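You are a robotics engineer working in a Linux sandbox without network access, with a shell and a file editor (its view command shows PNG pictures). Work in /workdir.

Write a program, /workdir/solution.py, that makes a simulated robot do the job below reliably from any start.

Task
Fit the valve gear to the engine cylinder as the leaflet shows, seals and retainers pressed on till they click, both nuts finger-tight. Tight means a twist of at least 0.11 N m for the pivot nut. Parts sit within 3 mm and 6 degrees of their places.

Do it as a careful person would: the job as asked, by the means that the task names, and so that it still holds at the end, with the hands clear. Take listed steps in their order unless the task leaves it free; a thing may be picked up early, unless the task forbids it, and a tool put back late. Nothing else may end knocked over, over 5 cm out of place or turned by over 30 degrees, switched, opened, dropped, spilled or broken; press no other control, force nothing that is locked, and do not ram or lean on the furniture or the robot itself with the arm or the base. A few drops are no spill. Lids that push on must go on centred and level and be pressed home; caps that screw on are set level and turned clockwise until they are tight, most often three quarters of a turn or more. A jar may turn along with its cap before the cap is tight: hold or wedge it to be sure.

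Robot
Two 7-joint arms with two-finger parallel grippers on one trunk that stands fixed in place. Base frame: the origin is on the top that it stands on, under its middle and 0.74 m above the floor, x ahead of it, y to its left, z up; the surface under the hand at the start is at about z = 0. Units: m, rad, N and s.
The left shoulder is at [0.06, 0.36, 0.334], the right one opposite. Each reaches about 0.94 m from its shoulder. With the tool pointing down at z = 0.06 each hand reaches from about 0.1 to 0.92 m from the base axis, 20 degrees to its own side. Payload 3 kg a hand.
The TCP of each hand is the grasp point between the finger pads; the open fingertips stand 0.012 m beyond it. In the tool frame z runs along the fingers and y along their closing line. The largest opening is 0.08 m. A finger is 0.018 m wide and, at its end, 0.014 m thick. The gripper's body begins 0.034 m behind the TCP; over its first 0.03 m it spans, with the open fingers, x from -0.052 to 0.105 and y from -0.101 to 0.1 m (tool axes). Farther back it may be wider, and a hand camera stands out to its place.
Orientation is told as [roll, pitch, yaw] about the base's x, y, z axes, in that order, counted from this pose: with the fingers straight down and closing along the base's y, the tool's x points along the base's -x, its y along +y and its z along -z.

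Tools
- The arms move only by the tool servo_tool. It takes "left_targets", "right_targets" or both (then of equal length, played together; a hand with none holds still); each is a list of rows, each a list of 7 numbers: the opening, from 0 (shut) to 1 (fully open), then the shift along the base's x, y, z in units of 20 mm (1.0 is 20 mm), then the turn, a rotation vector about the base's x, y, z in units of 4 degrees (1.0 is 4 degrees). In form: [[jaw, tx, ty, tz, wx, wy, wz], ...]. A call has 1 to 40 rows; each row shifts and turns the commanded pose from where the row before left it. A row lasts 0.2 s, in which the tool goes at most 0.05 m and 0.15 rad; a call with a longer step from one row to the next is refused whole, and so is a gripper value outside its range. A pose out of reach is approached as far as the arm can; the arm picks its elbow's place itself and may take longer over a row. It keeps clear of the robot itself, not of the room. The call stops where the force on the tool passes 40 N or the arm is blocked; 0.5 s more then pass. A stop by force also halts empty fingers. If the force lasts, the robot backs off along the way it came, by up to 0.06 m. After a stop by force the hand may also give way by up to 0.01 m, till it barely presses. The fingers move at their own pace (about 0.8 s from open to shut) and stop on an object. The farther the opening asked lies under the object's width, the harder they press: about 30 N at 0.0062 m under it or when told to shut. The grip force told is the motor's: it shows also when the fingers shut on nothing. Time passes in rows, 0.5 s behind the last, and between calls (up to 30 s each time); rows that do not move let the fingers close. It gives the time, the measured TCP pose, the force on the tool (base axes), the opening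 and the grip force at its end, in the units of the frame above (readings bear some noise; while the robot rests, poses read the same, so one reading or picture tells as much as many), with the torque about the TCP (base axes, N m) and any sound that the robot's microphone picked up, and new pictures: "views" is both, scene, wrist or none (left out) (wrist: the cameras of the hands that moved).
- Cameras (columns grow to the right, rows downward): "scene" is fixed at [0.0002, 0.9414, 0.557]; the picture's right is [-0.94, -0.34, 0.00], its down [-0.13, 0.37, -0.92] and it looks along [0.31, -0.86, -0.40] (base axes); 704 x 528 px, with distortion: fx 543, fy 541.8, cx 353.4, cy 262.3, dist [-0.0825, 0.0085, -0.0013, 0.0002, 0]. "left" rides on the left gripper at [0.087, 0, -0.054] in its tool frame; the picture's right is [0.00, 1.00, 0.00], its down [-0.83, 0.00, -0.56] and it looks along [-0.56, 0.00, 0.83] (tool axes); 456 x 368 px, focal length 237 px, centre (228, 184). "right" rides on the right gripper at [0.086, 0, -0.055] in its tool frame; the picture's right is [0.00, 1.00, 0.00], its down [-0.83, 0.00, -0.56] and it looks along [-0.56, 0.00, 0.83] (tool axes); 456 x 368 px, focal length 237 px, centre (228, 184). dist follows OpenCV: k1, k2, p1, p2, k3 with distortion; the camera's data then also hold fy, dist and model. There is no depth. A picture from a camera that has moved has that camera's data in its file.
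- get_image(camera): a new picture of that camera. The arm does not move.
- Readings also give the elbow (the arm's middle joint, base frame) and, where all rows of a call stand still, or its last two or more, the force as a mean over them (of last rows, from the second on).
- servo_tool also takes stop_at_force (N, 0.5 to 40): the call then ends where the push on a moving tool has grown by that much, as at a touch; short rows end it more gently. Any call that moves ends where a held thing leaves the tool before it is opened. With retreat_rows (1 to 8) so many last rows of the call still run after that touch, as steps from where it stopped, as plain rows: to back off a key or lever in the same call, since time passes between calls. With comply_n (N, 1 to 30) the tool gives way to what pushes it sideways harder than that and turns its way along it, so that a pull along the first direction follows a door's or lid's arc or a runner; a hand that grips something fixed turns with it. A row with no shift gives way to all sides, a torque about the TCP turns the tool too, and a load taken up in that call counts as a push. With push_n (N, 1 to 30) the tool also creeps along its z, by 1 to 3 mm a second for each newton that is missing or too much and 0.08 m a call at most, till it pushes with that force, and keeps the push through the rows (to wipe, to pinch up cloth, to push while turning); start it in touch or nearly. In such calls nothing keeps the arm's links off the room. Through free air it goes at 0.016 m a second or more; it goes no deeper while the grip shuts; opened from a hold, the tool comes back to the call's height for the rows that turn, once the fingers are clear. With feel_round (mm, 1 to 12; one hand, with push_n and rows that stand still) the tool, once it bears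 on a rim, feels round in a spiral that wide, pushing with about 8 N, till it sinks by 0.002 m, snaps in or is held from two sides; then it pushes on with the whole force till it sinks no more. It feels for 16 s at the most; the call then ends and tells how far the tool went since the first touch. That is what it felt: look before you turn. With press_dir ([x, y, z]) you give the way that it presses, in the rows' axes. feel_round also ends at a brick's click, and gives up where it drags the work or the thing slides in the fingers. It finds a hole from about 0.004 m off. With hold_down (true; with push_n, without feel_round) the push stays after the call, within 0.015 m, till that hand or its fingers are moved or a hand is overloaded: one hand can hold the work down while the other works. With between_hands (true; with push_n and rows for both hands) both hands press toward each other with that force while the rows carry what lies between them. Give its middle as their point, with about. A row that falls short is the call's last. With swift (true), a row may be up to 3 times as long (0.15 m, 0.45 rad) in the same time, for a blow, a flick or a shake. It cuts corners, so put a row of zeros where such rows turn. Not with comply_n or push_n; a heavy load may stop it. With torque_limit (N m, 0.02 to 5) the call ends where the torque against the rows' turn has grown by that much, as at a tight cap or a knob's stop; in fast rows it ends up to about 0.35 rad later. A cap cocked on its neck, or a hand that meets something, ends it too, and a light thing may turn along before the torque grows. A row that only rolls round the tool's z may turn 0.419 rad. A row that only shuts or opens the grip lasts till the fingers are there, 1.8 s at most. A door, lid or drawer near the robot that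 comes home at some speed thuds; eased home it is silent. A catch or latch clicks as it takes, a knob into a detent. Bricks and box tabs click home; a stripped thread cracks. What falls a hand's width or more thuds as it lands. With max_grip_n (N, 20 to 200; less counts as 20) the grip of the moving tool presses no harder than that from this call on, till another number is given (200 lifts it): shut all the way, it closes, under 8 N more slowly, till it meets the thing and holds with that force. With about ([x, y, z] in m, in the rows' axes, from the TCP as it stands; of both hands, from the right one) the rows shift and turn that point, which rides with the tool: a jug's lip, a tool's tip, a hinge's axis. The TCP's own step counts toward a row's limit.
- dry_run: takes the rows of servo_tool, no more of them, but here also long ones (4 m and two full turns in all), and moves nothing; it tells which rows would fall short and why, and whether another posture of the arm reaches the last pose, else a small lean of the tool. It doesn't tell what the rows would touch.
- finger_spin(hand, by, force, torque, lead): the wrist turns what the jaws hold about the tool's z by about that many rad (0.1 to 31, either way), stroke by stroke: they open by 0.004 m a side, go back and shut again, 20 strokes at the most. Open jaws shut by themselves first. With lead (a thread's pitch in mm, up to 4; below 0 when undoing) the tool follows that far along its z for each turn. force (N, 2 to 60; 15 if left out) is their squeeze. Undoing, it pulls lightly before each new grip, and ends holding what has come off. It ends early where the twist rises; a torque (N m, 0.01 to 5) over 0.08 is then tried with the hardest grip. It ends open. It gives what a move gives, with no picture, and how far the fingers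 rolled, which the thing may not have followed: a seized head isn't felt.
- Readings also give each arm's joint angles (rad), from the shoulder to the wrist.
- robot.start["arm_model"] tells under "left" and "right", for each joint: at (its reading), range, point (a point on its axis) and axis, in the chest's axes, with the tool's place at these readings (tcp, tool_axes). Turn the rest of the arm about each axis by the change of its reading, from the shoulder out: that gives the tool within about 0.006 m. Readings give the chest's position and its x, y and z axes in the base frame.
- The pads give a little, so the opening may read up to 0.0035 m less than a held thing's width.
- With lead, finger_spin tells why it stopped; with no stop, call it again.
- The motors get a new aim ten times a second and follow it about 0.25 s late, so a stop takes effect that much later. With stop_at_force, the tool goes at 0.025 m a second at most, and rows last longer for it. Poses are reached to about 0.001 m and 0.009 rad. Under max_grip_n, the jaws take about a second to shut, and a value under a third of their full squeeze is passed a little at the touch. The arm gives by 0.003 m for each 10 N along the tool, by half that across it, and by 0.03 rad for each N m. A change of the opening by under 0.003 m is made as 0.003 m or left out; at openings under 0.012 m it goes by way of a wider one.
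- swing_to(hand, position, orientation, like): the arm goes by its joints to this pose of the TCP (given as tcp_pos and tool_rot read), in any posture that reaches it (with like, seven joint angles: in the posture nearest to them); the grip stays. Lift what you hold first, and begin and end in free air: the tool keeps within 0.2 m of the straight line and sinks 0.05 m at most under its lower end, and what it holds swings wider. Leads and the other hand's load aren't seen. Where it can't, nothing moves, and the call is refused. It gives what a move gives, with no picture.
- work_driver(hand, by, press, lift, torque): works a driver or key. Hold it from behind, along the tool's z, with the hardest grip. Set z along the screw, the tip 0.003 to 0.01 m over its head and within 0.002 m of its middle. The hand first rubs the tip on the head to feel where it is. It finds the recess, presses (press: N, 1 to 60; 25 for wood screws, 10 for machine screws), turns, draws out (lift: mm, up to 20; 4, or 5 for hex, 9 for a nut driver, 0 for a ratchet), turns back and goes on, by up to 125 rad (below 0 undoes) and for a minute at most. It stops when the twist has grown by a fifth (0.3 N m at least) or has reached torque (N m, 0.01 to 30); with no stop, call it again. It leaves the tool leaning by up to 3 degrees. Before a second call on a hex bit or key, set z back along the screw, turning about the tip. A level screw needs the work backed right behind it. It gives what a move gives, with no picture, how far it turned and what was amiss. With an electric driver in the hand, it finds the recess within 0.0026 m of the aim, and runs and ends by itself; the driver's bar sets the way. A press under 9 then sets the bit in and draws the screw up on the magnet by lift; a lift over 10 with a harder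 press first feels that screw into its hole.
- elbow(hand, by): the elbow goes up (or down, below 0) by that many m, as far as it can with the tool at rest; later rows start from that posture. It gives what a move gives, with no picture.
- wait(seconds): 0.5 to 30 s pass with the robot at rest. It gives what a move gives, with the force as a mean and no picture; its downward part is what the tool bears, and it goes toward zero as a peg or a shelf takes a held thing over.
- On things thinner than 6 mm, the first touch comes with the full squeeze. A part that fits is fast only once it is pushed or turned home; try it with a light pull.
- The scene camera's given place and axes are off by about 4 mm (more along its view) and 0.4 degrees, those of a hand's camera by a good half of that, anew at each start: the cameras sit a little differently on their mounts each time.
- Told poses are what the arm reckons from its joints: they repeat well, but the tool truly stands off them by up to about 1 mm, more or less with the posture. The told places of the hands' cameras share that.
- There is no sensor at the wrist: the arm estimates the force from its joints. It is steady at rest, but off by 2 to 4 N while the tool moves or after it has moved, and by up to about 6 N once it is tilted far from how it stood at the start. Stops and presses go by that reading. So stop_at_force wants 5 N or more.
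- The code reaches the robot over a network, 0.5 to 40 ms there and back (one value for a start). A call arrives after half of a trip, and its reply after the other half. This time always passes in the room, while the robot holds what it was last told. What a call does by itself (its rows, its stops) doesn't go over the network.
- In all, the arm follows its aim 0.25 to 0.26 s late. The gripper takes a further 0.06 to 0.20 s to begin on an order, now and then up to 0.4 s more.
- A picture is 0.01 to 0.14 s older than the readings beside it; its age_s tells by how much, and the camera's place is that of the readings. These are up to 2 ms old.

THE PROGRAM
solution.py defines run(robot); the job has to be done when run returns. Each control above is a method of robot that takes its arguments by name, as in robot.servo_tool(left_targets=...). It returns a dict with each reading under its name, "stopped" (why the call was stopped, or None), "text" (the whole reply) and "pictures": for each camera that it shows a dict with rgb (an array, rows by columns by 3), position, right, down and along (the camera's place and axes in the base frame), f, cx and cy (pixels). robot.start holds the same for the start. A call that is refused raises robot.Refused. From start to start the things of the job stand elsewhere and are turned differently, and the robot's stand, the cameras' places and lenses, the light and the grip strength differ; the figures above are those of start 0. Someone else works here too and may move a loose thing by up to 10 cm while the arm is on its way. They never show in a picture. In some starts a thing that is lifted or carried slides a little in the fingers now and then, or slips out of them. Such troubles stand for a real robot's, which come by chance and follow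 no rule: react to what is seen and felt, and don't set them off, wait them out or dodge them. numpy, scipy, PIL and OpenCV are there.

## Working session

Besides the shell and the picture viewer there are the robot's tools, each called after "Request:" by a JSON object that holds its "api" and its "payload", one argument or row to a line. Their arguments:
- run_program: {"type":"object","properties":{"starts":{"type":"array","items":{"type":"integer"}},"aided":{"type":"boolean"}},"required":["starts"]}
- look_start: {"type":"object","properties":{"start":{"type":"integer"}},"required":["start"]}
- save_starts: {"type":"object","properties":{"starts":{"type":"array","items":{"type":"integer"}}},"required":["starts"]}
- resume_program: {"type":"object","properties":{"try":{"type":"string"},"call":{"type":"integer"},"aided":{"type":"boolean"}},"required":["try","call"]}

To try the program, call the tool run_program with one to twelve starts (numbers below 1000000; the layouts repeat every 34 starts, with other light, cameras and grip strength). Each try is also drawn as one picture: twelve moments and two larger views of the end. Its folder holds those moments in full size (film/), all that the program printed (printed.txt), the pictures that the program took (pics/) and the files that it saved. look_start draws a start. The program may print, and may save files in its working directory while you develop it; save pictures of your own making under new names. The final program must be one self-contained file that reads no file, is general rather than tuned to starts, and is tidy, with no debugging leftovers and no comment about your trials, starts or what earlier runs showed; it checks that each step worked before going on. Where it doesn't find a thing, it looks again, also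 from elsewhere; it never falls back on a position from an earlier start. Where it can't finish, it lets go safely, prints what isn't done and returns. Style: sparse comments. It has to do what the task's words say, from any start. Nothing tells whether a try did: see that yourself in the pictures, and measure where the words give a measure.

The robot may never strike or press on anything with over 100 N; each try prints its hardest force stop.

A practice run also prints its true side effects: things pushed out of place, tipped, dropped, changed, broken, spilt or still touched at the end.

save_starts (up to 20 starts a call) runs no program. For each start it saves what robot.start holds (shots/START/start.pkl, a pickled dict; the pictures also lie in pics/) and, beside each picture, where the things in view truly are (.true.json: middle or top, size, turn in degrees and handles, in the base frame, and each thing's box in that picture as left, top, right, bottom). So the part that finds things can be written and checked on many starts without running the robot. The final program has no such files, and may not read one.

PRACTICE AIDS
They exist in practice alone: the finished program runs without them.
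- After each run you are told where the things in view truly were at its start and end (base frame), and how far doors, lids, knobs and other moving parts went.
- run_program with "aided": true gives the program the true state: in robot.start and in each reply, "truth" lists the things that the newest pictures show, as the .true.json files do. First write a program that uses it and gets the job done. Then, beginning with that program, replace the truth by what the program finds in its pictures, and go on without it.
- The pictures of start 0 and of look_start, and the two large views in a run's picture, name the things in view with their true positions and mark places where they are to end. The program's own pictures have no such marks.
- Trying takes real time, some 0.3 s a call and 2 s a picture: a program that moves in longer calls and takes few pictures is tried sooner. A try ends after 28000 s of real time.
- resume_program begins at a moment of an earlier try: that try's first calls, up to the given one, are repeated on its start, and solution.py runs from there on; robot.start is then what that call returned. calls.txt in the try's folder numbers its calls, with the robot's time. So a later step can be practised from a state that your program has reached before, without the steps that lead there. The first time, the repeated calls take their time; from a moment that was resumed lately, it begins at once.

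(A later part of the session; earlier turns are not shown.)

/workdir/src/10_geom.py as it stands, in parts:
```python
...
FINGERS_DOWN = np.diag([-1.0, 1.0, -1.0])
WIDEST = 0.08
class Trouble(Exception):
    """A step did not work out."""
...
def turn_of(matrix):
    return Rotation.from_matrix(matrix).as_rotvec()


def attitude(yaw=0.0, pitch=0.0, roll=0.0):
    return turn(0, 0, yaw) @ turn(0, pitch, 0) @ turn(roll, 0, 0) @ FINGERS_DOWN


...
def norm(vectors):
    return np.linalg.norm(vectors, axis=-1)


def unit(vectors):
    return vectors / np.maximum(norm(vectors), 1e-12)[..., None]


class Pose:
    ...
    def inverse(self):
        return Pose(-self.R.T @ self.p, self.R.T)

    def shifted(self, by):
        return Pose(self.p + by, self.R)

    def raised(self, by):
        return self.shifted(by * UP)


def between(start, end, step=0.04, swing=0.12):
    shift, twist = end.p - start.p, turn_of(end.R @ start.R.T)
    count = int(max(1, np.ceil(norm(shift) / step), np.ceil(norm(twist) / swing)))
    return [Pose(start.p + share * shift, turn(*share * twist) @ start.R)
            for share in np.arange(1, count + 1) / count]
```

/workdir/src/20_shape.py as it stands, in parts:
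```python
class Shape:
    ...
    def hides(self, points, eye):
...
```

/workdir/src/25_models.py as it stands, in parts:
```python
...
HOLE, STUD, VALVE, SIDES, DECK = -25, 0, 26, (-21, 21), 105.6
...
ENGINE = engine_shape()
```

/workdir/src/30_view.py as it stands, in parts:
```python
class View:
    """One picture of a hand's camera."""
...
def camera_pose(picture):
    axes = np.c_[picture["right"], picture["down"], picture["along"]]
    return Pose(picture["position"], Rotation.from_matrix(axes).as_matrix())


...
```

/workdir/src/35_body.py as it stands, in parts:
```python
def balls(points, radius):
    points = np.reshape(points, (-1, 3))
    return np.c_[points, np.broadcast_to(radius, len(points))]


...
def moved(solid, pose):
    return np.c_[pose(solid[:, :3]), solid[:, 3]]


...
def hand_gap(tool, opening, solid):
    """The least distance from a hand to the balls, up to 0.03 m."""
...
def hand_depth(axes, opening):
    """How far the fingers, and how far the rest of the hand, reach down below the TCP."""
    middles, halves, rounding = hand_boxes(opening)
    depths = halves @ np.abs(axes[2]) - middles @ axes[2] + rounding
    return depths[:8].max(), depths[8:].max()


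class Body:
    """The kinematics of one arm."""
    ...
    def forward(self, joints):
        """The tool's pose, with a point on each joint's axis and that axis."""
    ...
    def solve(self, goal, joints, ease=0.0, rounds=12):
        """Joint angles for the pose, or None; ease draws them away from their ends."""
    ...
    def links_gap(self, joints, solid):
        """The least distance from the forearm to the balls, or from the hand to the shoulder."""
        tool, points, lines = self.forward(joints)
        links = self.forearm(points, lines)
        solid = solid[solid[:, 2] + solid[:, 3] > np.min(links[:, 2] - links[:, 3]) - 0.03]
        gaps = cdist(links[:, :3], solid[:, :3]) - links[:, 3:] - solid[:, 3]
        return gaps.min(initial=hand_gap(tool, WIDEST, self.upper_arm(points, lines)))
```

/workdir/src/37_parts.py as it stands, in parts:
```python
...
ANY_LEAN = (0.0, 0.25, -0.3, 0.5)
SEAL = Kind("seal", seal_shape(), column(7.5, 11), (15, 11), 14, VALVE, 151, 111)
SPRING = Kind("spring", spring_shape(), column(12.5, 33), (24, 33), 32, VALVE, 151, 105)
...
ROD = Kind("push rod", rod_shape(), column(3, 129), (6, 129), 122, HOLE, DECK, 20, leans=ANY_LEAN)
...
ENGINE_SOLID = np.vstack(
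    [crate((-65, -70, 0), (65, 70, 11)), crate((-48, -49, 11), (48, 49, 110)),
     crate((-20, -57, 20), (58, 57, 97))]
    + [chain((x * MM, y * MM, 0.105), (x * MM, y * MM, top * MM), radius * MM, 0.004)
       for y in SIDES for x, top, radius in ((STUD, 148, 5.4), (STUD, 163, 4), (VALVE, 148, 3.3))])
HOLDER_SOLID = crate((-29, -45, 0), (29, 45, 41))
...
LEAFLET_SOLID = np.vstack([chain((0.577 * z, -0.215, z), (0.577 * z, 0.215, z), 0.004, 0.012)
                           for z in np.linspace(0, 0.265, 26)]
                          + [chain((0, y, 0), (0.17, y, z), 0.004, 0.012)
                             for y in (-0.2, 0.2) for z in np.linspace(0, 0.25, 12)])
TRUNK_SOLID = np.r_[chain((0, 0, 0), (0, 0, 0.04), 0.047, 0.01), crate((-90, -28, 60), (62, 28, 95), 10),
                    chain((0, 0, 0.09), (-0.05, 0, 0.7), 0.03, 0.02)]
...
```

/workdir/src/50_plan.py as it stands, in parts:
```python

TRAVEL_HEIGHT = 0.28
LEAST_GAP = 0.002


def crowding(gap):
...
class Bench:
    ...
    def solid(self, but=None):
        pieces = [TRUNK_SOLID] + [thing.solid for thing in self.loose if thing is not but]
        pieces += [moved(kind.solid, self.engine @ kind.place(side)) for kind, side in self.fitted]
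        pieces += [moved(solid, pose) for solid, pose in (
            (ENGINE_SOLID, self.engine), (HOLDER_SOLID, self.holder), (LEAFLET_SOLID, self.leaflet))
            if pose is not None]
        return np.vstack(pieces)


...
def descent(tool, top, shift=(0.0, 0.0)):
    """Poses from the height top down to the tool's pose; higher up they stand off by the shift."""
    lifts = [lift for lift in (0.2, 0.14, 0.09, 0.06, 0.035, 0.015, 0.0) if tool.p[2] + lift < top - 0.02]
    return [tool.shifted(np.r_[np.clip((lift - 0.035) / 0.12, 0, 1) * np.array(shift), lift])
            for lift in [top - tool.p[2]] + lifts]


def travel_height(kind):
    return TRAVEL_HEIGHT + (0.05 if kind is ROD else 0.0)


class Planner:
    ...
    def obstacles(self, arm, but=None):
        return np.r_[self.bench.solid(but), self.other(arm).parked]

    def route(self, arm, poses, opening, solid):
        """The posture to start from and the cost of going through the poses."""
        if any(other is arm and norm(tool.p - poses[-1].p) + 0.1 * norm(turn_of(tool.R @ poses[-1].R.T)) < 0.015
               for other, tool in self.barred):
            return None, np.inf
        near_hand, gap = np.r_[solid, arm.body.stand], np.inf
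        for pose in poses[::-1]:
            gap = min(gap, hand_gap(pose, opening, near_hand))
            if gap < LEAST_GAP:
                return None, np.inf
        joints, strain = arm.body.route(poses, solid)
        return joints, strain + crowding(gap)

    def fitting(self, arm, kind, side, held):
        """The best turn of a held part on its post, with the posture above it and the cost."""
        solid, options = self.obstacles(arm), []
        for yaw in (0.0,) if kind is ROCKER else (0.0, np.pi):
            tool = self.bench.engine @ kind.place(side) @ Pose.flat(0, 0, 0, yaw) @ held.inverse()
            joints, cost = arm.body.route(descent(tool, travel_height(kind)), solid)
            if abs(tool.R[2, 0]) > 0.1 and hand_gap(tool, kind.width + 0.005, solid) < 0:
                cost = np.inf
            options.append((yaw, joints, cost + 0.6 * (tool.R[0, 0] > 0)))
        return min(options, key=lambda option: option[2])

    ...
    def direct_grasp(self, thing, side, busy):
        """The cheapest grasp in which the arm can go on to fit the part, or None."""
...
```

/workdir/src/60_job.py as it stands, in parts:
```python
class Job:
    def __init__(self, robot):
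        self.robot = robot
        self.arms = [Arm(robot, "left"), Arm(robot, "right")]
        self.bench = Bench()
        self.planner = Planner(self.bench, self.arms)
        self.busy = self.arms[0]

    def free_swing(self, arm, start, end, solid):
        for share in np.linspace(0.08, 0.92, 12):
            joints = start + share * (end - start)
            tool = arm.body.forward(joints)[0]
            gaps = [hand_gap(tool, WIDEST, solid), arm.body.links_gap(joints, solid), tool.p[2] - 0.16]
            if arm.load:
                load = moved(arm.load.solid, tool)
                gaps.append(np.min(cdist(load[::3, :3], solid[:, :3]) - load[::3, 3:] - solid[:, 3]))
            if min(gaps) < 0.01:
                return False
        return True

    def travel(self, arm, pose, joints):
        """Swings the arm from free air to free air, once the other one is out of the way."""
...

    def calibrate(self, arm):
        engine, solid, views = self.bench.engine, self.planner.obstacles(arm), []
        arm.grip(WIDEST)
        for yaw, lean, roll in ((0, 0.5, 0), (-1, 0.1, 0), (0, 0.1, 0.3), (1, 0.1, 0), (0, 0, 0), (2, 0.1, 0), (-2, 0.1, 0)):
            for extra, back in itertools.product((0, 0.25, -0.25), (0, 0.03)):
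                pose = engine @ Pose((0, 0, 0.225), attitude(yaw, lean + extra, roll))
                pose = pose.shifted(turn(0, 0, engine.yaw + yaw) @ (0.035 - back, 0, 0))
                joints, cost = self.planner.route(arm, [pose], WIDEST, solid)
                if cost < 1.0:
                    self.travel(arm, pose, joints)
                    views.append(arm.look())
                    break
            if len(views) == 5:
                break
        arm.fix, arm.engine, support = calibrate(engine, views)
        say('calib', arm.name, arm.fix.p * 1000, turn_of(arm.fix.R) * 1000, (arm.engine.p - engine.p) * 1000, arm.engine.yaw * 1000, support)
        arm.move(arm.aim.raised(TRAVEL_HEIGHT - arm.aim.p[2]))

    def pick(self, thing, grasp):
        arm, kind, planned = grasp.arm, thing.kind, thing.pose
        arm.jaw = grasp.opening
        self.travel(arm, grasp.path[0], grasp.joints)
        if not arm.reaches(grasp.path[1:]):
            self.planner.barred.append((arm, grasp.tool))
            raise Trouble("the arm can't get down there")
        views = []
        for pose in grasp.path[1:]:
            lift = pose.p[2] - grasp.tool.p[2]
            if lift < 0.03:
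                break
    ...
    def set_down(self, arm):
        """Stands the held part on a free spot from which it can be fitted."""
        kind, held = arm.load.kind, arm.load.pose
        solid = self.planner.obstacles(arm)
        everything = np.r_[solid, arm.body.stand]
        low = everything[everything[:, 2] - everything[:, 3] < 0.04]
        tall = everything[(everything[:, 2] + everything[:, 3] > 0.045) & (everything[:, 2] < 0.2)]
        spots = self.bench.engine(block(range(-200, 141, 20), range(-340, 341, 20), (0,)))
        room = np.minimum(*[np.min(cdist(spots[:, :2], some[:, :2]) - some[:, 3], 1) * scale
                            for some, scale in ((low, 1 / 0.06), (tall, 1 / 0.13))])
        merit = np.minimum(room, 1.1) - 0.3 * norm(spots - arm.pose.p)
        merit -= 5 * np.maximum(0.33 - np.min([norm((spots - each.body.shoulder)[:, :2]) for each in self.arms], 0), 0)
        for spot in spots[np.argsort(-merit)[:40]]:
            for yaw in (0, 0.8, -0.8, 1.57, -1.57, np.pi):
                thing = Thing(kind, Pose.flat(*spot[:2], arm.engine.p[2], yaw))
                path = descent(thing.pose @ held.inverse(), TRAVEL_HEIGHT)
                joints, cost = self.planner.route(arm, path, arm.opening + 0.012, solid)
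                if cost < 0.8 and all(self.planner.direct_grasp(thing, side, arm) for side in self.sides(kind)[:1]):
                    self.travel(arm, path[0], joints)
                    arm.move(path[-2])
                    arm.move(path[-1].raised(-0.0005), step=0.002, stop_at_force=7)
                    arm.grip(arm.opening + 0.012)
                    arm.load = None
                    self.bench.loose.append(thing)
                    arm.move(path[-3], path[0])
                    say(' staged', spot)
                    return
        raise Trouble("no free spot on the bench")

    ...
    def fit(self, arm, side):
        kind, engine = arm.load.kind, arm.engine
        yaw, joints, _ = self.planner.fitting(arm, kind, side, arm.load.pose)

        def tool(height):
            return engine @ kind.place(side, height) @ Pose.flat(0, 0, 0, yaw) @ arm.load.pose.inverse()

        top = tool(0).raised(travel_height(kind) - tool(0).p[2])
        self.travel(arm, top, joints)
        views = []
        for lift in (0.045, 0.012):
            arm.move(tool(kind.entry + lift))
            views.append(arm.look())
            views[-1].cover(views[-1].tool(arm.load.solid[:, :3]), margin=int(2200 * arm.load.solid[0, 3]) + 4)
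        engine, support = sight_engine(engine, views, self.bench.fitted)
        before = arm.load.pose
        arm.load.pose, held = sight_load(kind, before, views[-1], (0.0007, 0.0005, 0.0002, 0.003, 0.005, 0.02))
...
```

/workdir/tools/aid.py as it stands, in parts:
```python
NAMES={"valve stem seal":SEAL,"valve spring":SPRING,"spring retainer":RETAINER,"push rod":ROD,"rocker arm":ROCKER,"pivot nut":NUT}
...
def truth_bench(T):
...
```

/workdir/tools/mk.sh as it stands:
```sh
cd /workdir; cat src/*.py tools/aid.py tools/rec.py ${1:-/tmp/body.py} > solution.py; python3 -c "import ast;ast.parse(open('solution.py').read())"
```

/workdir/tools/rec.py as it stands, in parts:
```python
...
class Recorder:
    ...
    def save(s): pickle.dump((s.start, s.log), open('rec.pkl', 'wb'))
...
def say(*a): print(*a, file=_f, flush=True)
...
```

View /workdir/v/a.png

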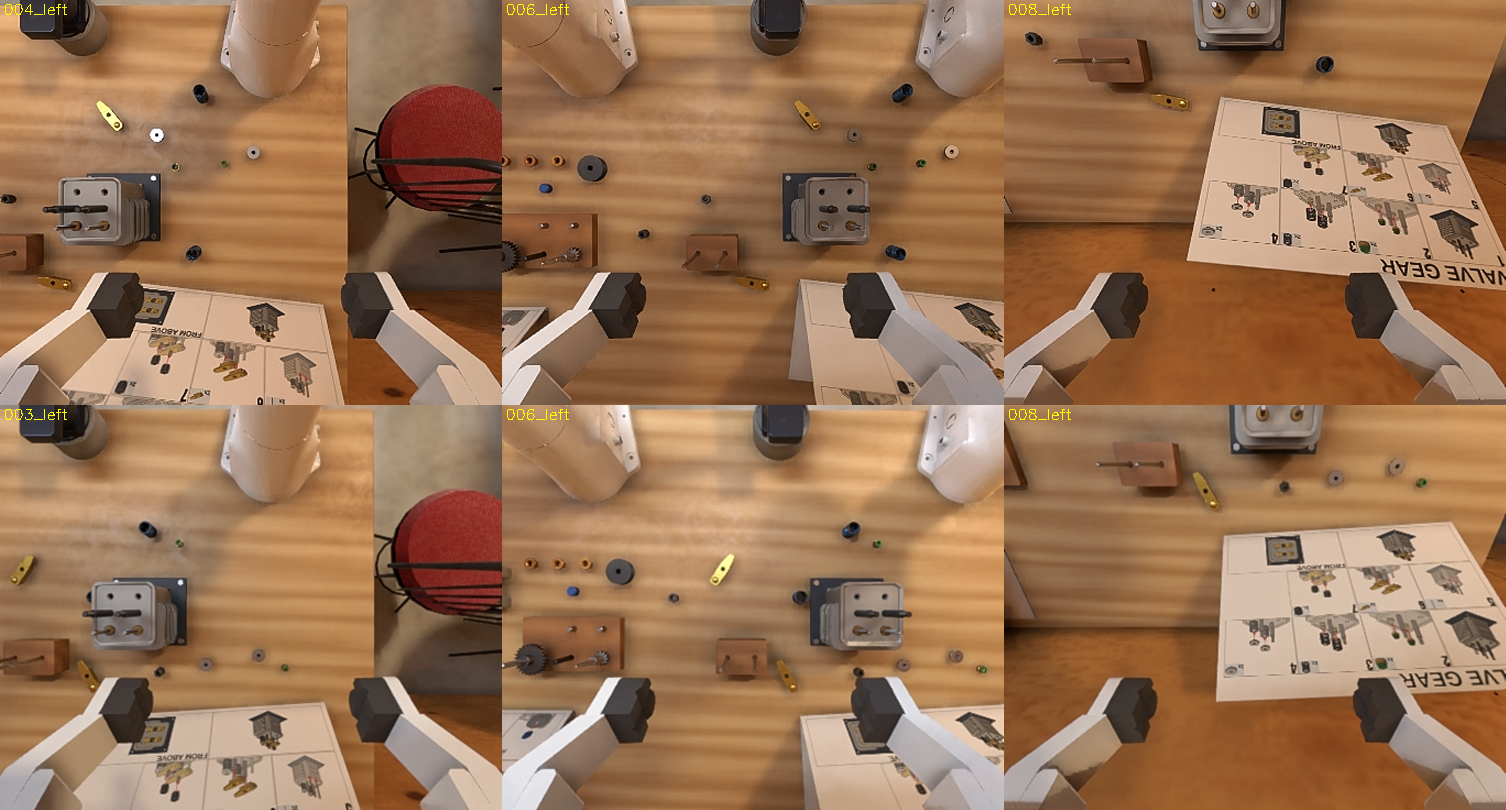

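```bash
cd /workdir; mkdir -p old && cp -r src old/src1 && cat > src/40_arm.py <<'E'


# Folded out to the arm's own side, with the shoulder's bulge turned away from the work.
HOME = np.array([0.8, -0.45, -1.6, 1.95, -0.45, 1.2, -0.8])


class Arm:
    """One arm; fix corrects its camera's mount, and engine is where this arm finds the engine."""

    def __init__(self, robot, name):
        self.robot, self.name, self.jaw = robot, name, WIDEST
        self.fix, self.engine, self.load, self.heard = Pose(), None, None, ""
        self.read(robot.start)
        self.aim = self.pose
        self.mount = self.pose.inverse() @ camera_pose(robot.start["pictures"][name])
        self.body = Body(robot.start, name, self.pose)
        self.parked = self.body.solid(HOME)

    def read(self, reply):
        roll, pitch, yaw = reply[self.name + "_tool_rot"]
        self.pose = Pose(reply[self.name + "_tcp_pos"], attitude(yaw, pitch, roll))
        self.opening = reply[self.name + "_grip_width"]
        self.joints = np.array(reply[self.name + "_joint angles"])
        self.stopped = reply.get("stopped") or ""
        self.heard += str(reply.get("heard", ""))
        return reply

    def check_load(self):
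        if self.load and ("left the tool" in self.stopped or self.opening < 0.002):
            raise Trouble(f"the {self.load.kind.name} slipped out of the fingers")

    def rows(self, poses):
        return [[self.jaw / WIDEST, *((after.p - before.p) / 0.02).tolist(),
                 *(turn_of(after.R @ before.R.T) / np.radians(4)).tolist()]
                for before, after in zip([self.aim, *poses], poses)]

    def reaches(self, poses):
        return "short" not in self.robot.dry_run(**{self.name + "_targets": self.rows(poses)})["text"]

    def play(self, poses, **options):
        """Takes one row to each of the poses; tells whether the arm went through them all."""
        for first in range(0, len(poses), 40):
            batch = poses[first:first + 40]
            reply = self.read(self.robot.servo_tool(**{self.name + "_targets": self.rows(batch)}, **options))
            cut_short = self.stopped or "out of reach" in reply["text"]
            if "row's line" in self.stopped:
                way = unit(batch[-1].p - self.aim.p)
                self.aim = self.aim.shifted(way * (way @ (self.pose.p - self.aim.p)))
            else:
                self.aim = self.pose if cut_short or "push_n" in options else batch[-1]
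            self.check_load()
            if cut_short:
                return False
        return True

    def move(self, *targets, step=0.04, **options):
        poses = [self.aim]
        for target in targets:
            poses += between(poses[-1], target, step)
        return self.play(poses[1:], **options)

    def go(self, *targets, **options):
        """A move that must not meet anything."""
        if not self.move(*targets, **options) or norm(self.pose.p - self.aim.p) > 0.005:
            raise Trouble("the hand did not get through")

    def sink(self, depth, force, step=0.001):
        """Goes straight down; tells whether that force stopped it on the way."""
        return not self.move(self.aim.raised(-depth), step=step, stop_at_force=force)

    def swing(self, joints, pose=None):
        pose = pose or self.body.forward(joints)[0]
        angles = Rotation.from_matrix(pose.R @ FINGERS_DOWN).as_euler("xyz")
        self.read(self.robot.swing_to(hand=self.name, position=pose.p.tolist(),
                                      orientation=angles.tolist(), like=joints.tolist()))
        self.aim = self.pose if self.stopped or norm(self.pose.p - pose.p) > 0.005 else pose
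        self.check_load()
        if self.stopped:
            raise Trouble("the arm was stopped on its way")

    def settle(self, pose):
        """Comes down on the pose, anew till the arm sticks close enough to it."""
        aim = pose
        self.move(aim, step=0.005)
        for _ in range(5):
            miss = (pose.p - self.pose.p) * (1, 1, 0)
            if norm(miss) < 0.00035:
                break
            aim = aim.shifted(0.5 * miss)
            self.move(aim.raised(0.004), aim, step=0.002)

    def grip(self, width):
        self.jaw = float(np.clip(width, 0, WIDEST))
        self.play([self.aim])

    def let_go(self, room):
        load, self.load = self.load, None
        self.grip(self.opening + room)
        return load

    def look(self):
        return View(self.robot.get_image(camera=self.name)["pictures"][self.name], self)
E
python3 - <<'E'
p='/workdir/src/37_parts.py'; s=open(p).read()
s=s.replace('''TRUNK_SOLID =''','''# Two huge balls stand for the wall behind the engine and for the shelf that juts out above it.
ROOM_SOLID = balls([(100.41, 0, 0.3), (60.39, 0, 80.6)], 100.0)
TRUNK_SOLID =''')
s=s.replace("(15, 11), 14, VALVE","(15, 11), 13, VALVE")
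open(p,'w').write(s)

p='/workdir/src/50_plan.py'; s=open(p).read()
s=s.replace("TRAVEL_HEIGHT = 0.28\n","FREE_AIR = 0.18\n")
s=s.replace('''        pieces += [moved(solid, pose) for solid, pose in (
            (ENGINE_SOLID, self.engine), (HOLDER_SOLID, self.holder), (LEAFLET_SOLID, self.leaflet))
            if pose is not None]
''','''        room = Pose((self.engine.p[0] if self.engine else NEAREST_ENGINE, 0, 0))
        pieces += [moved(solid, pose) for solid, pose in (
            (ROOM_SOLID, room), (ENGINE_SOLID, self.engine), (HOLDER_SOLID, self.holder),
            (LEAFLET_SOLID, self.leaflet)) if pose]
''')
s=s.replace("LEAST_GAP = 0.002\n","LEAST_GAP = 0.002\nNEAREST_ENGINE = 0.28\n")
s=s.replace('''def travel_height(kind):
    return TRAVEL_HEIGHT + (0.05 if kind is ROD else 0.0)
''','''def travel_height(kind=None):
    return FREE_AIR + 0.025 + max(kind.hold if kind else 0.0, 0.02)
''')
s=s.replace('''    def route(self, arm, poses, opening, solid):''','''    def leeway(self, arm, joints, solid):
        """How far the arm and its load keep off the things, and above the highest of them."""
        tool = arm.body.forward(joints)[0]
        gaps = [hand_gap(tool, WIDEST, solid), arm.body.links_gap(joints, solid),
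                tool.p[2] - max(hand_depth(tool.R, WIDEST)) - FREE_AIR + 0.01]
        if arm.load:
            load = moved(arm.load.solid[::3], tool)
            gaps += [np.min(cdist(load[:, :3], solid[:, :3]) - load[:, 3:] - solid[:, 3]),
                     np.min(load[:, 2] - load[:, 3]) - FREE_AIR + 0.01]
        return min(gaps)

    def way(self, arm, start, end, solid, least, splits=2):
        """Postures through which the arm swings freely to the end, or None."""
        first, last = arm.body.forward(start)[0].p, arm.body.forward(end)[0].p
        for share in (0.5, 0.25, 0.75, 0.12, 0.38, 0.62, 0.88, 0.05, 0.95):
            joints = start + share * (end - start)
            bulge = arm.body.forward(joints)[0].p - first - share * (last - first)
            if norm(bulge) > 0.15 or bulge[2] < -0.04 or self.leeway(arm, joints, solid) < least:
                break
        else:
            return [end]
        middle = (start + end) / 2
        bent = arm.body.forward(middle)[0]
        for lift, straight in itertools.product((0.01, 0.08, 0.16), (0.5, 1, 0, 1.4)) if splits else ():
            place = bent.p + straight * ((first + last) / 2 - bent.p)
            place[2] = (first[2] + last[2]) / 2 + lift
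            via = arm.body.solve(Pose(place, bent.R), middle, rounds=30)
            if via is not None and self.leeway(arm, via, solid) > least + 0.005:
                there = self.way(arm, start, via, solid, least, splits - 1)
                onward = there and self.way(arm, via, end, solid, least, splits - 1)
                if onward:
                    return there + onward
        return None

    def viewpoint(self, arms, target, ranges, yaws, leans):
        """The first of these ways to aim a camera at the target that is open: arm, path and posture."""
        engine = self.bench.engine and self.bench.engine.inverse()
        solids = {arm: self.obstacles(arm) for arm in arms}
        for distance, lean, yaw, arm in itertools.product(ranges, leans, yaws, arms):
            axes = attitude(yaw, lean)
            eye = target - distance * axes @ arm.mount.R[:, 2]
            tool = Pose(eye - axes @ arm.mount.p, axes)
            if engine and target[2] < 0.05 and ENGINE.hides(engine([target]), engine(eye))[0]:
                continue
            path = descent(tool, travel_height()) if tool.p[2] < travel_height() - 0.02 else [tool]
            joints, cost = self.route(arm, path, WIDEST, solids[arm])
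            if cost < 1.0:
                return arm, path, joints
        return None

    def route(self, arm, poses, opening, solid):''')
open(p,'w').write(s)

p='/workdir/src/60_job.py'; s=open(p).read()
a=s.index("    def free_swing"); b=s.index("    def calibrate")
s=s[:a]+'''    def travel(self, arm, joints, pose=None):
        """Swings the arm from free air to free air, once the other one is out of the way."""
        if arm is not self.busy:
            self.travel(self.busy, HOME)
            self.busy = arm
        other = self.planner.other(arm)
        solid = np.r_[self.bench.solid(), other.body.solid(other.joints)]
        least = min(0.01, *[self.planner.leeway(arm, end, solid) - 0.003 for end in (arm.joints, joints)])
        stops = self.planner.way(arm, arm.joints, joints, solid, least)
        if not stops:
            raise Trouble("no free way for the arm")
        for via in stops[:-1]:
            arm.swing(via)
        arm.swing(joints, pose)

    def visit(self, *wishes):
        """Takes a picture from the first open viewpoint, if there is one."""
        found = self.planner.viewpoint(*wishes)
        if not found:
            return []
        arm, path, joints = found
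        self.travel(arm, joints, path[0])
        if arm.jaw < WIDEST:
            arm.grip(WIDEST)
        if path[1:] and arm.reaches(path[1:]):
            arm.go(*path[1:], stop_at_force=15) if 0 else arm.go(path[-1])
        view = arm.look()
        if path[1:]:
            arm.go(path[0])
        return [view]

'''+s[b:]
s=s.replace("self.busy = self.arms[0]","self.busy = self.arms[1]")
s=s.replace("self.travel(arm, pose, joints)\n                    views","self.travel(arm, joints, pose)\n                    views").replace("        arm.move(arm.aim.raised(TRAVEL_HEIGHT - arm.aim.p[2]))\n","")
s=s.replace("self.travel(arm, grasp.path[0], grasp.joints)","self.travel(arm, grasp.joints, grasp.path[0])").replace("self.travel(arm, path[0], joints)","self.travel(arm, joints, path[0])").replace("self.travel(arm, top, joints)","self.travel(arm, joints, top)").replace("TRAVEL_HEIGHT)","travel_height(kind))")
open(p,'w').write(s)
E
cat > /tmp/drop.py <<'E'

def aided_bench(job):
    robot=job.robot; L,R=job.arms; T=list(robot.start['truth'])
    for y in(.35,-.05):
        job.visit([L],np.array([.33,y,0]),(.5,),(0,.4,-.4),(.6,)); T+=robot.truth
    job.bench.__dict__.update(truth_bench(T).__dict__)
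def survey_views(job,arm,ys,turned=0):
    V=[]
    for y,x in itertools.product(ys,(-.13,.13)):
        V+=job.visit([arm],job.bench.engine((x,y,0)),(.33,.4),np.array([0,.6,-.6,1.3,-1.3,2.2,-2.2,3.1])+turned,(.6,.35,.1,.8))
    return V
def inspect_views(job,p):
    V=[]; arms=sorted(job.arms,key=lambda a:a is not job.busy)
    for yaws in((0,.5,-.5,1,-1,2,-2,3),(1.6,-1.6,2.3,-2.3,3.1,1,-1)):
        V+=job.visit(arms,p,(.16,.2,.25,.3),np.array(yaws)+(V[0].tool.yaw-np.pi if V else 0),(.3,.6,0))
    return V
def run(robot):
    robot=Recorder(robot); job=Job(robot); L,R=job.arms; rng=np.random.default_rng(int(robot.start['pictures']['scene']['rgb'].sum())%1000)
    def mark(*a): robot.log.append(('mark',a,{'text':''})); say(*a)
    try:
        aided_bench(job); E=job.bench.engine.p
        mark('calL'); job.calibrate(L); mark('survey'); survey_views(job,L,(.25,0)); mark('calR'); job.calibrate(R); mark('survey'); survey_views(job,R,(0,-.25))
        spots=[(x,y) for x in(-.12,-.04) for y in(-.32,-.24,-.16,.15,.22,.3)]; rng.shuffle(spots)
        for th in list(job.bench.loose)[::-1]:
            g=job.planner.direct_grasp(th,21,job.busy)
            if not g: continue
            try:
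                mark('pick',th.kind.name); job.pick(th,g); arm=g.arm
                for k,sp in enumerate(spots):
                    P=Pose(E+(*sp,travel_height(th.kind)),attitude(0,rng.uniform(-.3,.3))); j,c=job.planner.route(arm,[P],.03,job.planner.obstacles(arm))
                    if c<1: job.travel(arm,j,P); spots.pop(k); break
                arm.let_go(.02); robot.wait(seconds=2)
            except Trouble as t: say('TROUBLE',t); arm.load=None; arm.move(arm.aim.raised(max(0,.25-arm.aim.p[2])))
        job.bench.loose=[]; T=[]
        mark('survey2')
        for arm,ys in sorted(((L,(.25,0)),(R,(0,-.25))),key=lambda a:a[0] is not job.busy):
            n=len(robot.log); survey_views(job,arm,ys); T+=[t for _,_,o in robot.log[n:] for t in o.get('truth',[])]
        T=list({(t['name'],*np.round(t['centre'],2)):t for t in T if t['name'] in NAMES}.values())
        for t in T:
            mark('inspect',t['name'],np.round((np.array(t['centre'])-E)*1000),t['tilt'],t['yaw'])
            if -.02<t['centre'][2]<.05: inspect_views(job,np.array(t['centre']))
    except Exception:
        import traceback; say(traceback.format_exc())
    finally: robot.save()
Job.survey=lambda job:None
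Job.held_truth=lambda job,arm:None
E
sh tools/mk.sh /tmp/drop.py
```

```text
(no output)
```

Request:
{"api": "run_program", "payload": {
  "starts": [34,55],
  "aided": true
}}

```text
start 34: the program ran to its end; ended at 248 s after 211 calls; force stops 0; side effects: none; picture: runs/020_start34/film.png
truly, at the start (base frame, m): valve spring middle [0.284, 0.213, 0.017], turned -29.0 degrees; push rod middle [0.42, -0.096, 0.071], turned -90.0 degrees; rocker arm middle [0.209, 0.189, 0.007], turned 110.0 degrees; valve spring middle [0.458, 0.091, 0.017], turned 137.0 degrees; push rod middle [0.42, -0.144, 0.071], turned -90.0 degrees; rocker arm middle [0.285, -0.171, 0.007], turned -77.0 degrees; valve stem seal middle [0.142, 0.178, 0.006], turned 137.0 degrees; spring retainer middle [0.387, 0.339, 0.005], turned 29.0 degrees; pivot nut middle [0.397, -0.223, 0.008], turned 70.0 degrees; valve stem seal middle [0.444, 0.185, 0.006], turned 10.0 degrees; spring retainer middle [0.279, 0.166, 0.005], turned 3.0 degrees; pivot nut middle [0.61, -0.07, 0.008], turned 98.0 degrees; leaflet middle [0.607, 0.227, 0.133], turned -89.0 degrees
truly, at the end (base frame, m): valve spring middle [0.284, 0.213, 0.017], turned -29.0 degrees; push rod middle [0.42, -0.096, 0.071], turned -90.0 degrees; rocker arm middle [0.209, 0.189, 0.007], turned 110.0 degrees; valve spring middle [0.049, -0.237, 0.012], turned -97.0 degrees; push rod middle [0.166, -0.079, 0.003], turned -91.0 degrees; rocker arm middle [0.204, -0.186, 0.009], turned -104.0 degrees; valve stem seal middle [0.205, -0.272, 0.006], turned -10.0 degrees; spring retainer middle [0.342, 0.279, 0.005], turned -160.0 degrees; pivot nut middle [0.397, -0.223, 0.008], turned 70.0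 degrees; valve stem seal middle [0.205, 0.163, 0.007], turned 79.0 degrees; spring retainer middle [0.279, 0.166, 0.005], turned 3.0 degrees; pivot nut middle [0.361, -0.14, 0.008], turned -134.0 degrees; leaflet middle [0.607, 0.227, 0.133], turned -89.0 degrees

start 55: the program ran to its end; ended at 493 s after 377 calls; force stops 0; side effects: none; picture: runs/020_start55/film.png
truly, at the start (base frame, m): valve spring middle [0.382, 0.369, 0.017], turned -96.0 degrees; push rod middle [0.42, -0.046, 0.071], turned -90.0 degrees; rocker arm middle [0.467, 0.151, 0.007], turned -61.0 degrees; valve spring middle [0.229, 0.318, 0.017], turned -44.0 degrees; push rod middle [0.42, -0.094, 0.071], turned -90.0 degrees; rocker arm middle [0.287, -0.1, 0.007], turned 27.0 degrees; valve stem seal middle [0.43, 0.365, 0.006], turned 68.0 degrees; spring retainer middle [0.221, 0.206, 0.005], turned 35.0 degrees; pivot nut middle [0.206, 0.0, 0.008], turned 175.0 degrees; valve stem seal middle [0.405, 0.021, 0.006], turned -61.0 degrees; spring retainer middle [0.213, 0.092, 0.005], turned -101.0 degrees; pivot nut middle [0.421, -0.216, 0.008], turned -23.0 degrees; leaflet middle [0.633, 0.158, 0.133], turned -91.0 degrees
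truly, at the end (base frame, m): valve spring middle [0.381, 0.369, 0.017], turned -96.0 degrees; push rod middle [0.418, -0.048, 0.071], turned -90.0 degrees; rocker arm middle [0.212, 0.283, 0.016], turned 75.0 degrees; valve spring middle [0.252, 0.276, 0.012], turned 91.0 degrees; push rod middle [0.42, -0.094, 0.071], turned -90.0 degrees; rocker arm middle [0.302, -0.186, 0.007], turned -91.0 degrees; valve stem seal middle [0.321, 0.276, 0.007], turned 61.0 degrees; spring retainer middle [0.11, -0.172, 0.005], turned 31.0 degrees; spring retainer middle [0.346, -0.204, 0.013], turned 177.0 degrees; pivot nut middle [0.297, 0.35, 0.008], turned -30.0 degrees; leaflet middle [0.633, 0.158, 0.133], turned -91.0 degrees
```

```bash
cd /workdir; for d in runs/020_*; do echo == $d; grep -h '!!\|TROUBLE\|Error\|Trouble\|^inspect\|File' $d/log.txt | grep -v thud | cut -c1-200; done
```

```text
== runs/020_start34
TROUBLE the nut slipped out of the fingers
TROUBLE the rocker arm slipped out of the fingers
TROUBLE the rocker arm slipped out of the fingers
TROUBLE the rocker arm slipped out of the fingers
  File "solution.py", line 1271, in run
  File "solution.py", line 1244, in survey_views
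  File "solution.py", line 1012, in visit
  File "solution.py", line 1004, in travel
  File "solution.py", line 684, in swing
  File "solution.py", line 637, in check_load
    raise Trouble(f"the {self.load.kind.name} slipped out of the fingers")
<run_path>.Trouble: the rocker arm slipped out of the fingers
== runs/020_start55
TROUBLE the part is not there
TROUBLE the part is not there
inspect valve spring [ 41. 239.  17.] 0 -96.0
inspect push rod [  80. -176.   71.] 0 -90.0
inspect rocker arm [-128.  153.   16.] 32 75.0
   !! 301 dry_run ["right hand would fall short: row 5 (row 5: the arm would meet the robot's body; short by 0.013 m and 0.0 rad; no clear posture rea"]
inspect valve spring [-88. 146.  12.] 90 91.0
inspect push rod [  80. -224.   71.] 0 -90.0
inspect rocker arm [ -38. -316.    7.] 0 -91.0
inspect valve stem seal [-19. 146.   7.] 90 61.0
inspect spring retainer [-230. -302.    5.] 0 31.0
inspect pivot nut [-281. -245.    8.] 90 150.0
inspect valve stem seal [ 45. -95.   6.] 0 143.0
inspect spring retainer [   6. -334.   13.] 90 177.0
inspect pivot nut [-43. 220.   8.] 0 -30.0
```

```bash
cd /workdir && ls && wc -l src/*.py tools/* && cat src/10_geom.py src/20_shape.py src/25_models.py
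```

```text
old
pics
runs
shots
solution.py
src
start0
tools
v
   83 src/10_geom.py
   99 src/20_shape.py
   30 src/25_models.py
  128 src/30_view.py
  170 src/35_body.py
   97 src/37_parts.py
  102 src/40_arm.py
   46 src/45_sight.py
  225 src/50_plan.py
  219 src/60_job.py
   16 tools/aid.py
   22 tools/ba0.py
   42 tools/base.py
   52 tools/dev.py
   38 tools/dims.py
    1 tools/last.sh
    8 tools/lay.py
   21 tools/lay2.py
    1 tools/mk.sh
   11 tools/mont.py
   36 tools/ov0.py
   20 tools/plans.py
   19 tools/rec.py
   21 tools/sheet.py
 1507 total
"""Fits seals, springs, retainers, push rods, rocker arms and nuts to the engine cylinder."""
import functools
import itertools

import cv2
import numpy as np
from scipy import ndimage
from scipy.spatial.distance import cdist
from scipy.spatial.transform import Rotation

MM = 0.001
UP = np.array([0.0, 0.0, 1.0])
FINGERS_DOWN = np.diag([-1.0, 1.0, -1.0])
WIDEST = 0.08


class Trouble(Exception):
    """A step did not work out."""


def turn(*vector):
    return Rotation.from_rotvec(vector).as_matrix()


def turn_of(matrix):
    return Rotation.from_matrix(matrix).as_rotvec()


def attitude(yaw=0.0, pitch=0.0, roll=0.0):
    return turn(0, 0, yaw) @ turn(0, pitch, 0) @ turn(roll, 0, 0) @ FINGERS_DOWN


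def wrap(angle):
    return (angle + np.pi) % (2 * np.pi) - np.pi


def norm(vectors):
    return np.linalg.norm(vectors, axis=-1)


def unit(vectors):
    return vectors / np.maximum(norm(vectors), 1e-12)[..., None]


class Pose:
    def __init__(self, place=(0, 0, 0), axes=np.eye(3)):
        self.p, self.R = np.array(place, float), np.array(axes, float)

    @staticmethod
    def flat(x, y, z=0.0, yaw=0.0):
        return Pose((x, y, z), turn(0, 0, yaw))

    @staticmethod
    def step(six):
        return Pose(six[:3], turn(*six[3:6]))

    @property
    def yaw(self):
        return np.arctan2(self.R[1, 0], self.R[0, 0])

    def __matmul__(self, other):
        return Pose(self(other.p), self.R @ other.R)

    def __call__(self, points):
        return np.asarray(points) @ self.R.T + self.p

    def inverse(self):
        return Pose(-self.R.T @ self.p, self.R.T)

    def shifted(self, by):
        return Pose(self.p + by, self.R)

    def raised(self, by):
        return self.shifted(by * UP)


def between(start, end, step=0.04, swing=0.12):
    shift, twist = end.p - start.p, turn_of(end.R @ start.R.T)
    count = int(max(1, np.ceil(norm(shift) / step), np.ceil(norm(twist) / swing)))
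    return [Pose(start.p + share * shift, turn(*share * twist) @ start.R)
            for share in np.arange(1, count + 1) / count]


class Shape:
    """The visible edges of a rigid thing, built from sizes in mm.

    An edge's sign is +1 where its outer side is the brighter one, 0 where that is open.
    """

    def __init__(self):
        self.fixed, self.walls, self.posts, self.prisms = [], [], [], []

    def _add(self, points, along, outward, sign):
        columns = np.broadcast_arrays(np.array(points) * MM, along, outward)
        self.fixed.append(np.c_[np.hstack(columns), np.full(len(points), sign)])
        return self

    def ring(self, x, y, z, radius, sign=0):
        angle = np.linspace(0, 2 * np.pi, int(np.clip(4 * radius, 16, 40)), endpoint=False)
        outward = np.c_[np.cos(angle), np.sin(angle), 0 * angle]
        return self._add(radius * outward + (x, y, z), np.cross(UP, outward), outward, sign)

    def line(self, start, end, sign=0, pitch=4):
        start, end = np.array(start, float), np.array(end, float)
        count = max(2, int(norm(end - start) / pitch))
        points = start + (end - start) * ((np.arange(count) + 0.5) / count)[:, None]
        along = unit(end - start)
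        outward = np.cross(along, UP) if abs(along[2]) < 0.9 else unit(start * (1, 1, 0))
        return self._add(points, along, outward, sign)

    def outline(self, corners, z, sign=0, pitch=4, skip=0.0):
        """Corners go anticlockwise; skip leaves out that much at each one."""
        corners = np.c_[corners, np.full(len(corners), z)]
        for start, end in zip(corners, np.roll(corners, -1, 0)):
            gap = skip * unit(end - start)
            self.line(start + gap, end - gap, sign, pitch)
        return self

    def wall(self, x, y, low, high, radius, sign=0, pitch=2.5):
        for z in np.linspace(low, high, max(2, int((high - low) / pitch))):
            self.walls.append([x * MM, y * MM, z * MM, radius * MM, sign])
        return self

    def post(self, x, y, low, high, radius):
        self.posts.append(np.array([x, y, low + 0.3, high - 0.3, radius - 0.3]) * MM)
        return self

    def prism(self, corners, low, high):
        corners = np.c_[corners, np.full(len(corners), low)] * MM
        normals = np.r_[unit(np.cross(np.roll(corners, -1, 0) - corners, UP)), [UP, -UP]]
        levels = np.r_[np.sum(normals[:-2] * corners, 1), high * MM, -low * MM]
        self.prisms.append((normals, levels - 0.3 * MM))
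        return self

    def shade(self, other, offset):
        """Lets another shape, standing at the offset, hide this one's edges."""
        x, y, z = offset
        self.posts += [post + (x, y, z, z, 2 * MM) for post in other.posts]
        self.prisms += [(normals, levels + normals @ offset + 2 * MM) for normals, levels in other.prisms]

    def hides(self, points, eye):
        rays = eye - points
        rays[np.abs(rays) < 1e-9] = 1e-9
        hidden = np.zeros(len(points), bool)
        for x, y, low, high, radius in self.posts:
            offset = points[:, :2] - (x, y)
            a = np.sum(rays[:, :2] ** 2, 1)
            b = np.sum(offset * rays[:, :2], 1)
            root = b * b - a * (np.sum(offset ** 2, 1) - radius ** 2)
            half = np.sqrt(np.maximum(root, 0))
            ends = (np.array([[low], [high]]) - points[:, 2]) / rays[:, 2]
            enter = np.maximum((-b - half) / a, ends.min(0))
            leave = np.minimum((-b + half) / a, ends.max(0))
            hidden |= (leave > np.maximum(enter, 0) + 1e-4) & (enter < 1)
        for normals, levels in self.prisms:
            slopes = rays @ normals.T + 1e-12
            ends = (levels - points @ normals.T) / slopes
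            enter = np.where(slopes < 0, ends, -np.inf).max(1)
            leave = np.where(slopes > 0, ends, np.inf).min(1)
            hidden |= (leave > np.maximum(enter, 0) + 1e-4) & (enter < 1)
        return hidden

    def edges(self, eye):
        """Rows of point, tangent, outward direction and sign, as seen from the eye."""
        rows = list(self.fixed)
        if self.walls:
            walls = np.array(self.walls)
            toward = (eye - walls[:, :3]) * (1, 1, 0)
            cosine = np.minimum(walls[:, 3] / norm(toward), 1)[:, None]
            toward = unit(toward)
            for side in (1, -1):
                outward = cosine * toward + side * np.sqrt(1 - cosine ** 2) * np.cross(UP, toward)
                points = walls[:, :3] + walls[:, 3:4] * outward
                rows.append(np.c_[points, np.tile(UP, (len(walls), 1)), outward, walls[:, 4]])
        rows = np.vstack(rows)
        return rows[~self.hides(rows[:, :3], eye)]


def rectangle(x0, x1, half_width):
    return [(x1, -half_width), (x1, half_width), (x0, half_width), (x0, -half_width)]


def block(x, y, z):
    return np.array(list(itertools.product(x, y, z))) * MM


# One finger from its pad outward, in the tool's frame.
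FINGER = [block((-9, 9), (-0.5, 14), (-7, 12)),
          np.r_[block((-9, 9), (7, 15), (-5,)), block((-11, 11), (14, 27), (-26,))],
          block((-11, 11), (4, 27), (-45, -26))]

# The engine's frame stands on the bench under its middle, with x toward the valves (mm).
HOLE, STUD, VALVE, SIDES, DECK = -25, 0, 26, (-21, 21), 105.6


def engine_shape(fitted=()):
    shape = Shape().outline(rectangle(-65, 65, 70), 4.6, 1, 6, 3)
    shape.prism(rectangle(-48, 48, 49), 11, 100).prism(rectangle(-20, 57, 57), 20, 95)
    for y in SIDES:
        shape.ring(HOLE, y, 103.3, 3.44, 1).ring(HOLE, y, DECK, 5.45)
        shape.ring(STUD, y, DECK, 5.4, 1).wall(STUD, y, 108, 148, 5.4, 1)
        shape.wall(STUD, y, 153, 165, 3.92, 1).ring(STUD, y, 165.8, 3.92, 1)
        shape.ring(VALVE, y, DECK, 7.73).ring(VALVE, y, 110.2, 7.73)
        shape.wall(VALVE, y, 113, 148, 3.24).ring(VALVE, y, 149.4, 3.24)
        shape.post(STUD, y, 100, 150.1, 5.4).post(STUD, y, 100, 165.8, 3.92)
        shape.post(VALVE, y, 100, 110.2, 7.73).post(VALVE, y, 100, 149.4, 3.24)
    for kind, side in fitted:
        shape.shade(kind.shape, kind.place(side).p)
    return shape


ENGINE = engine_shape()
```

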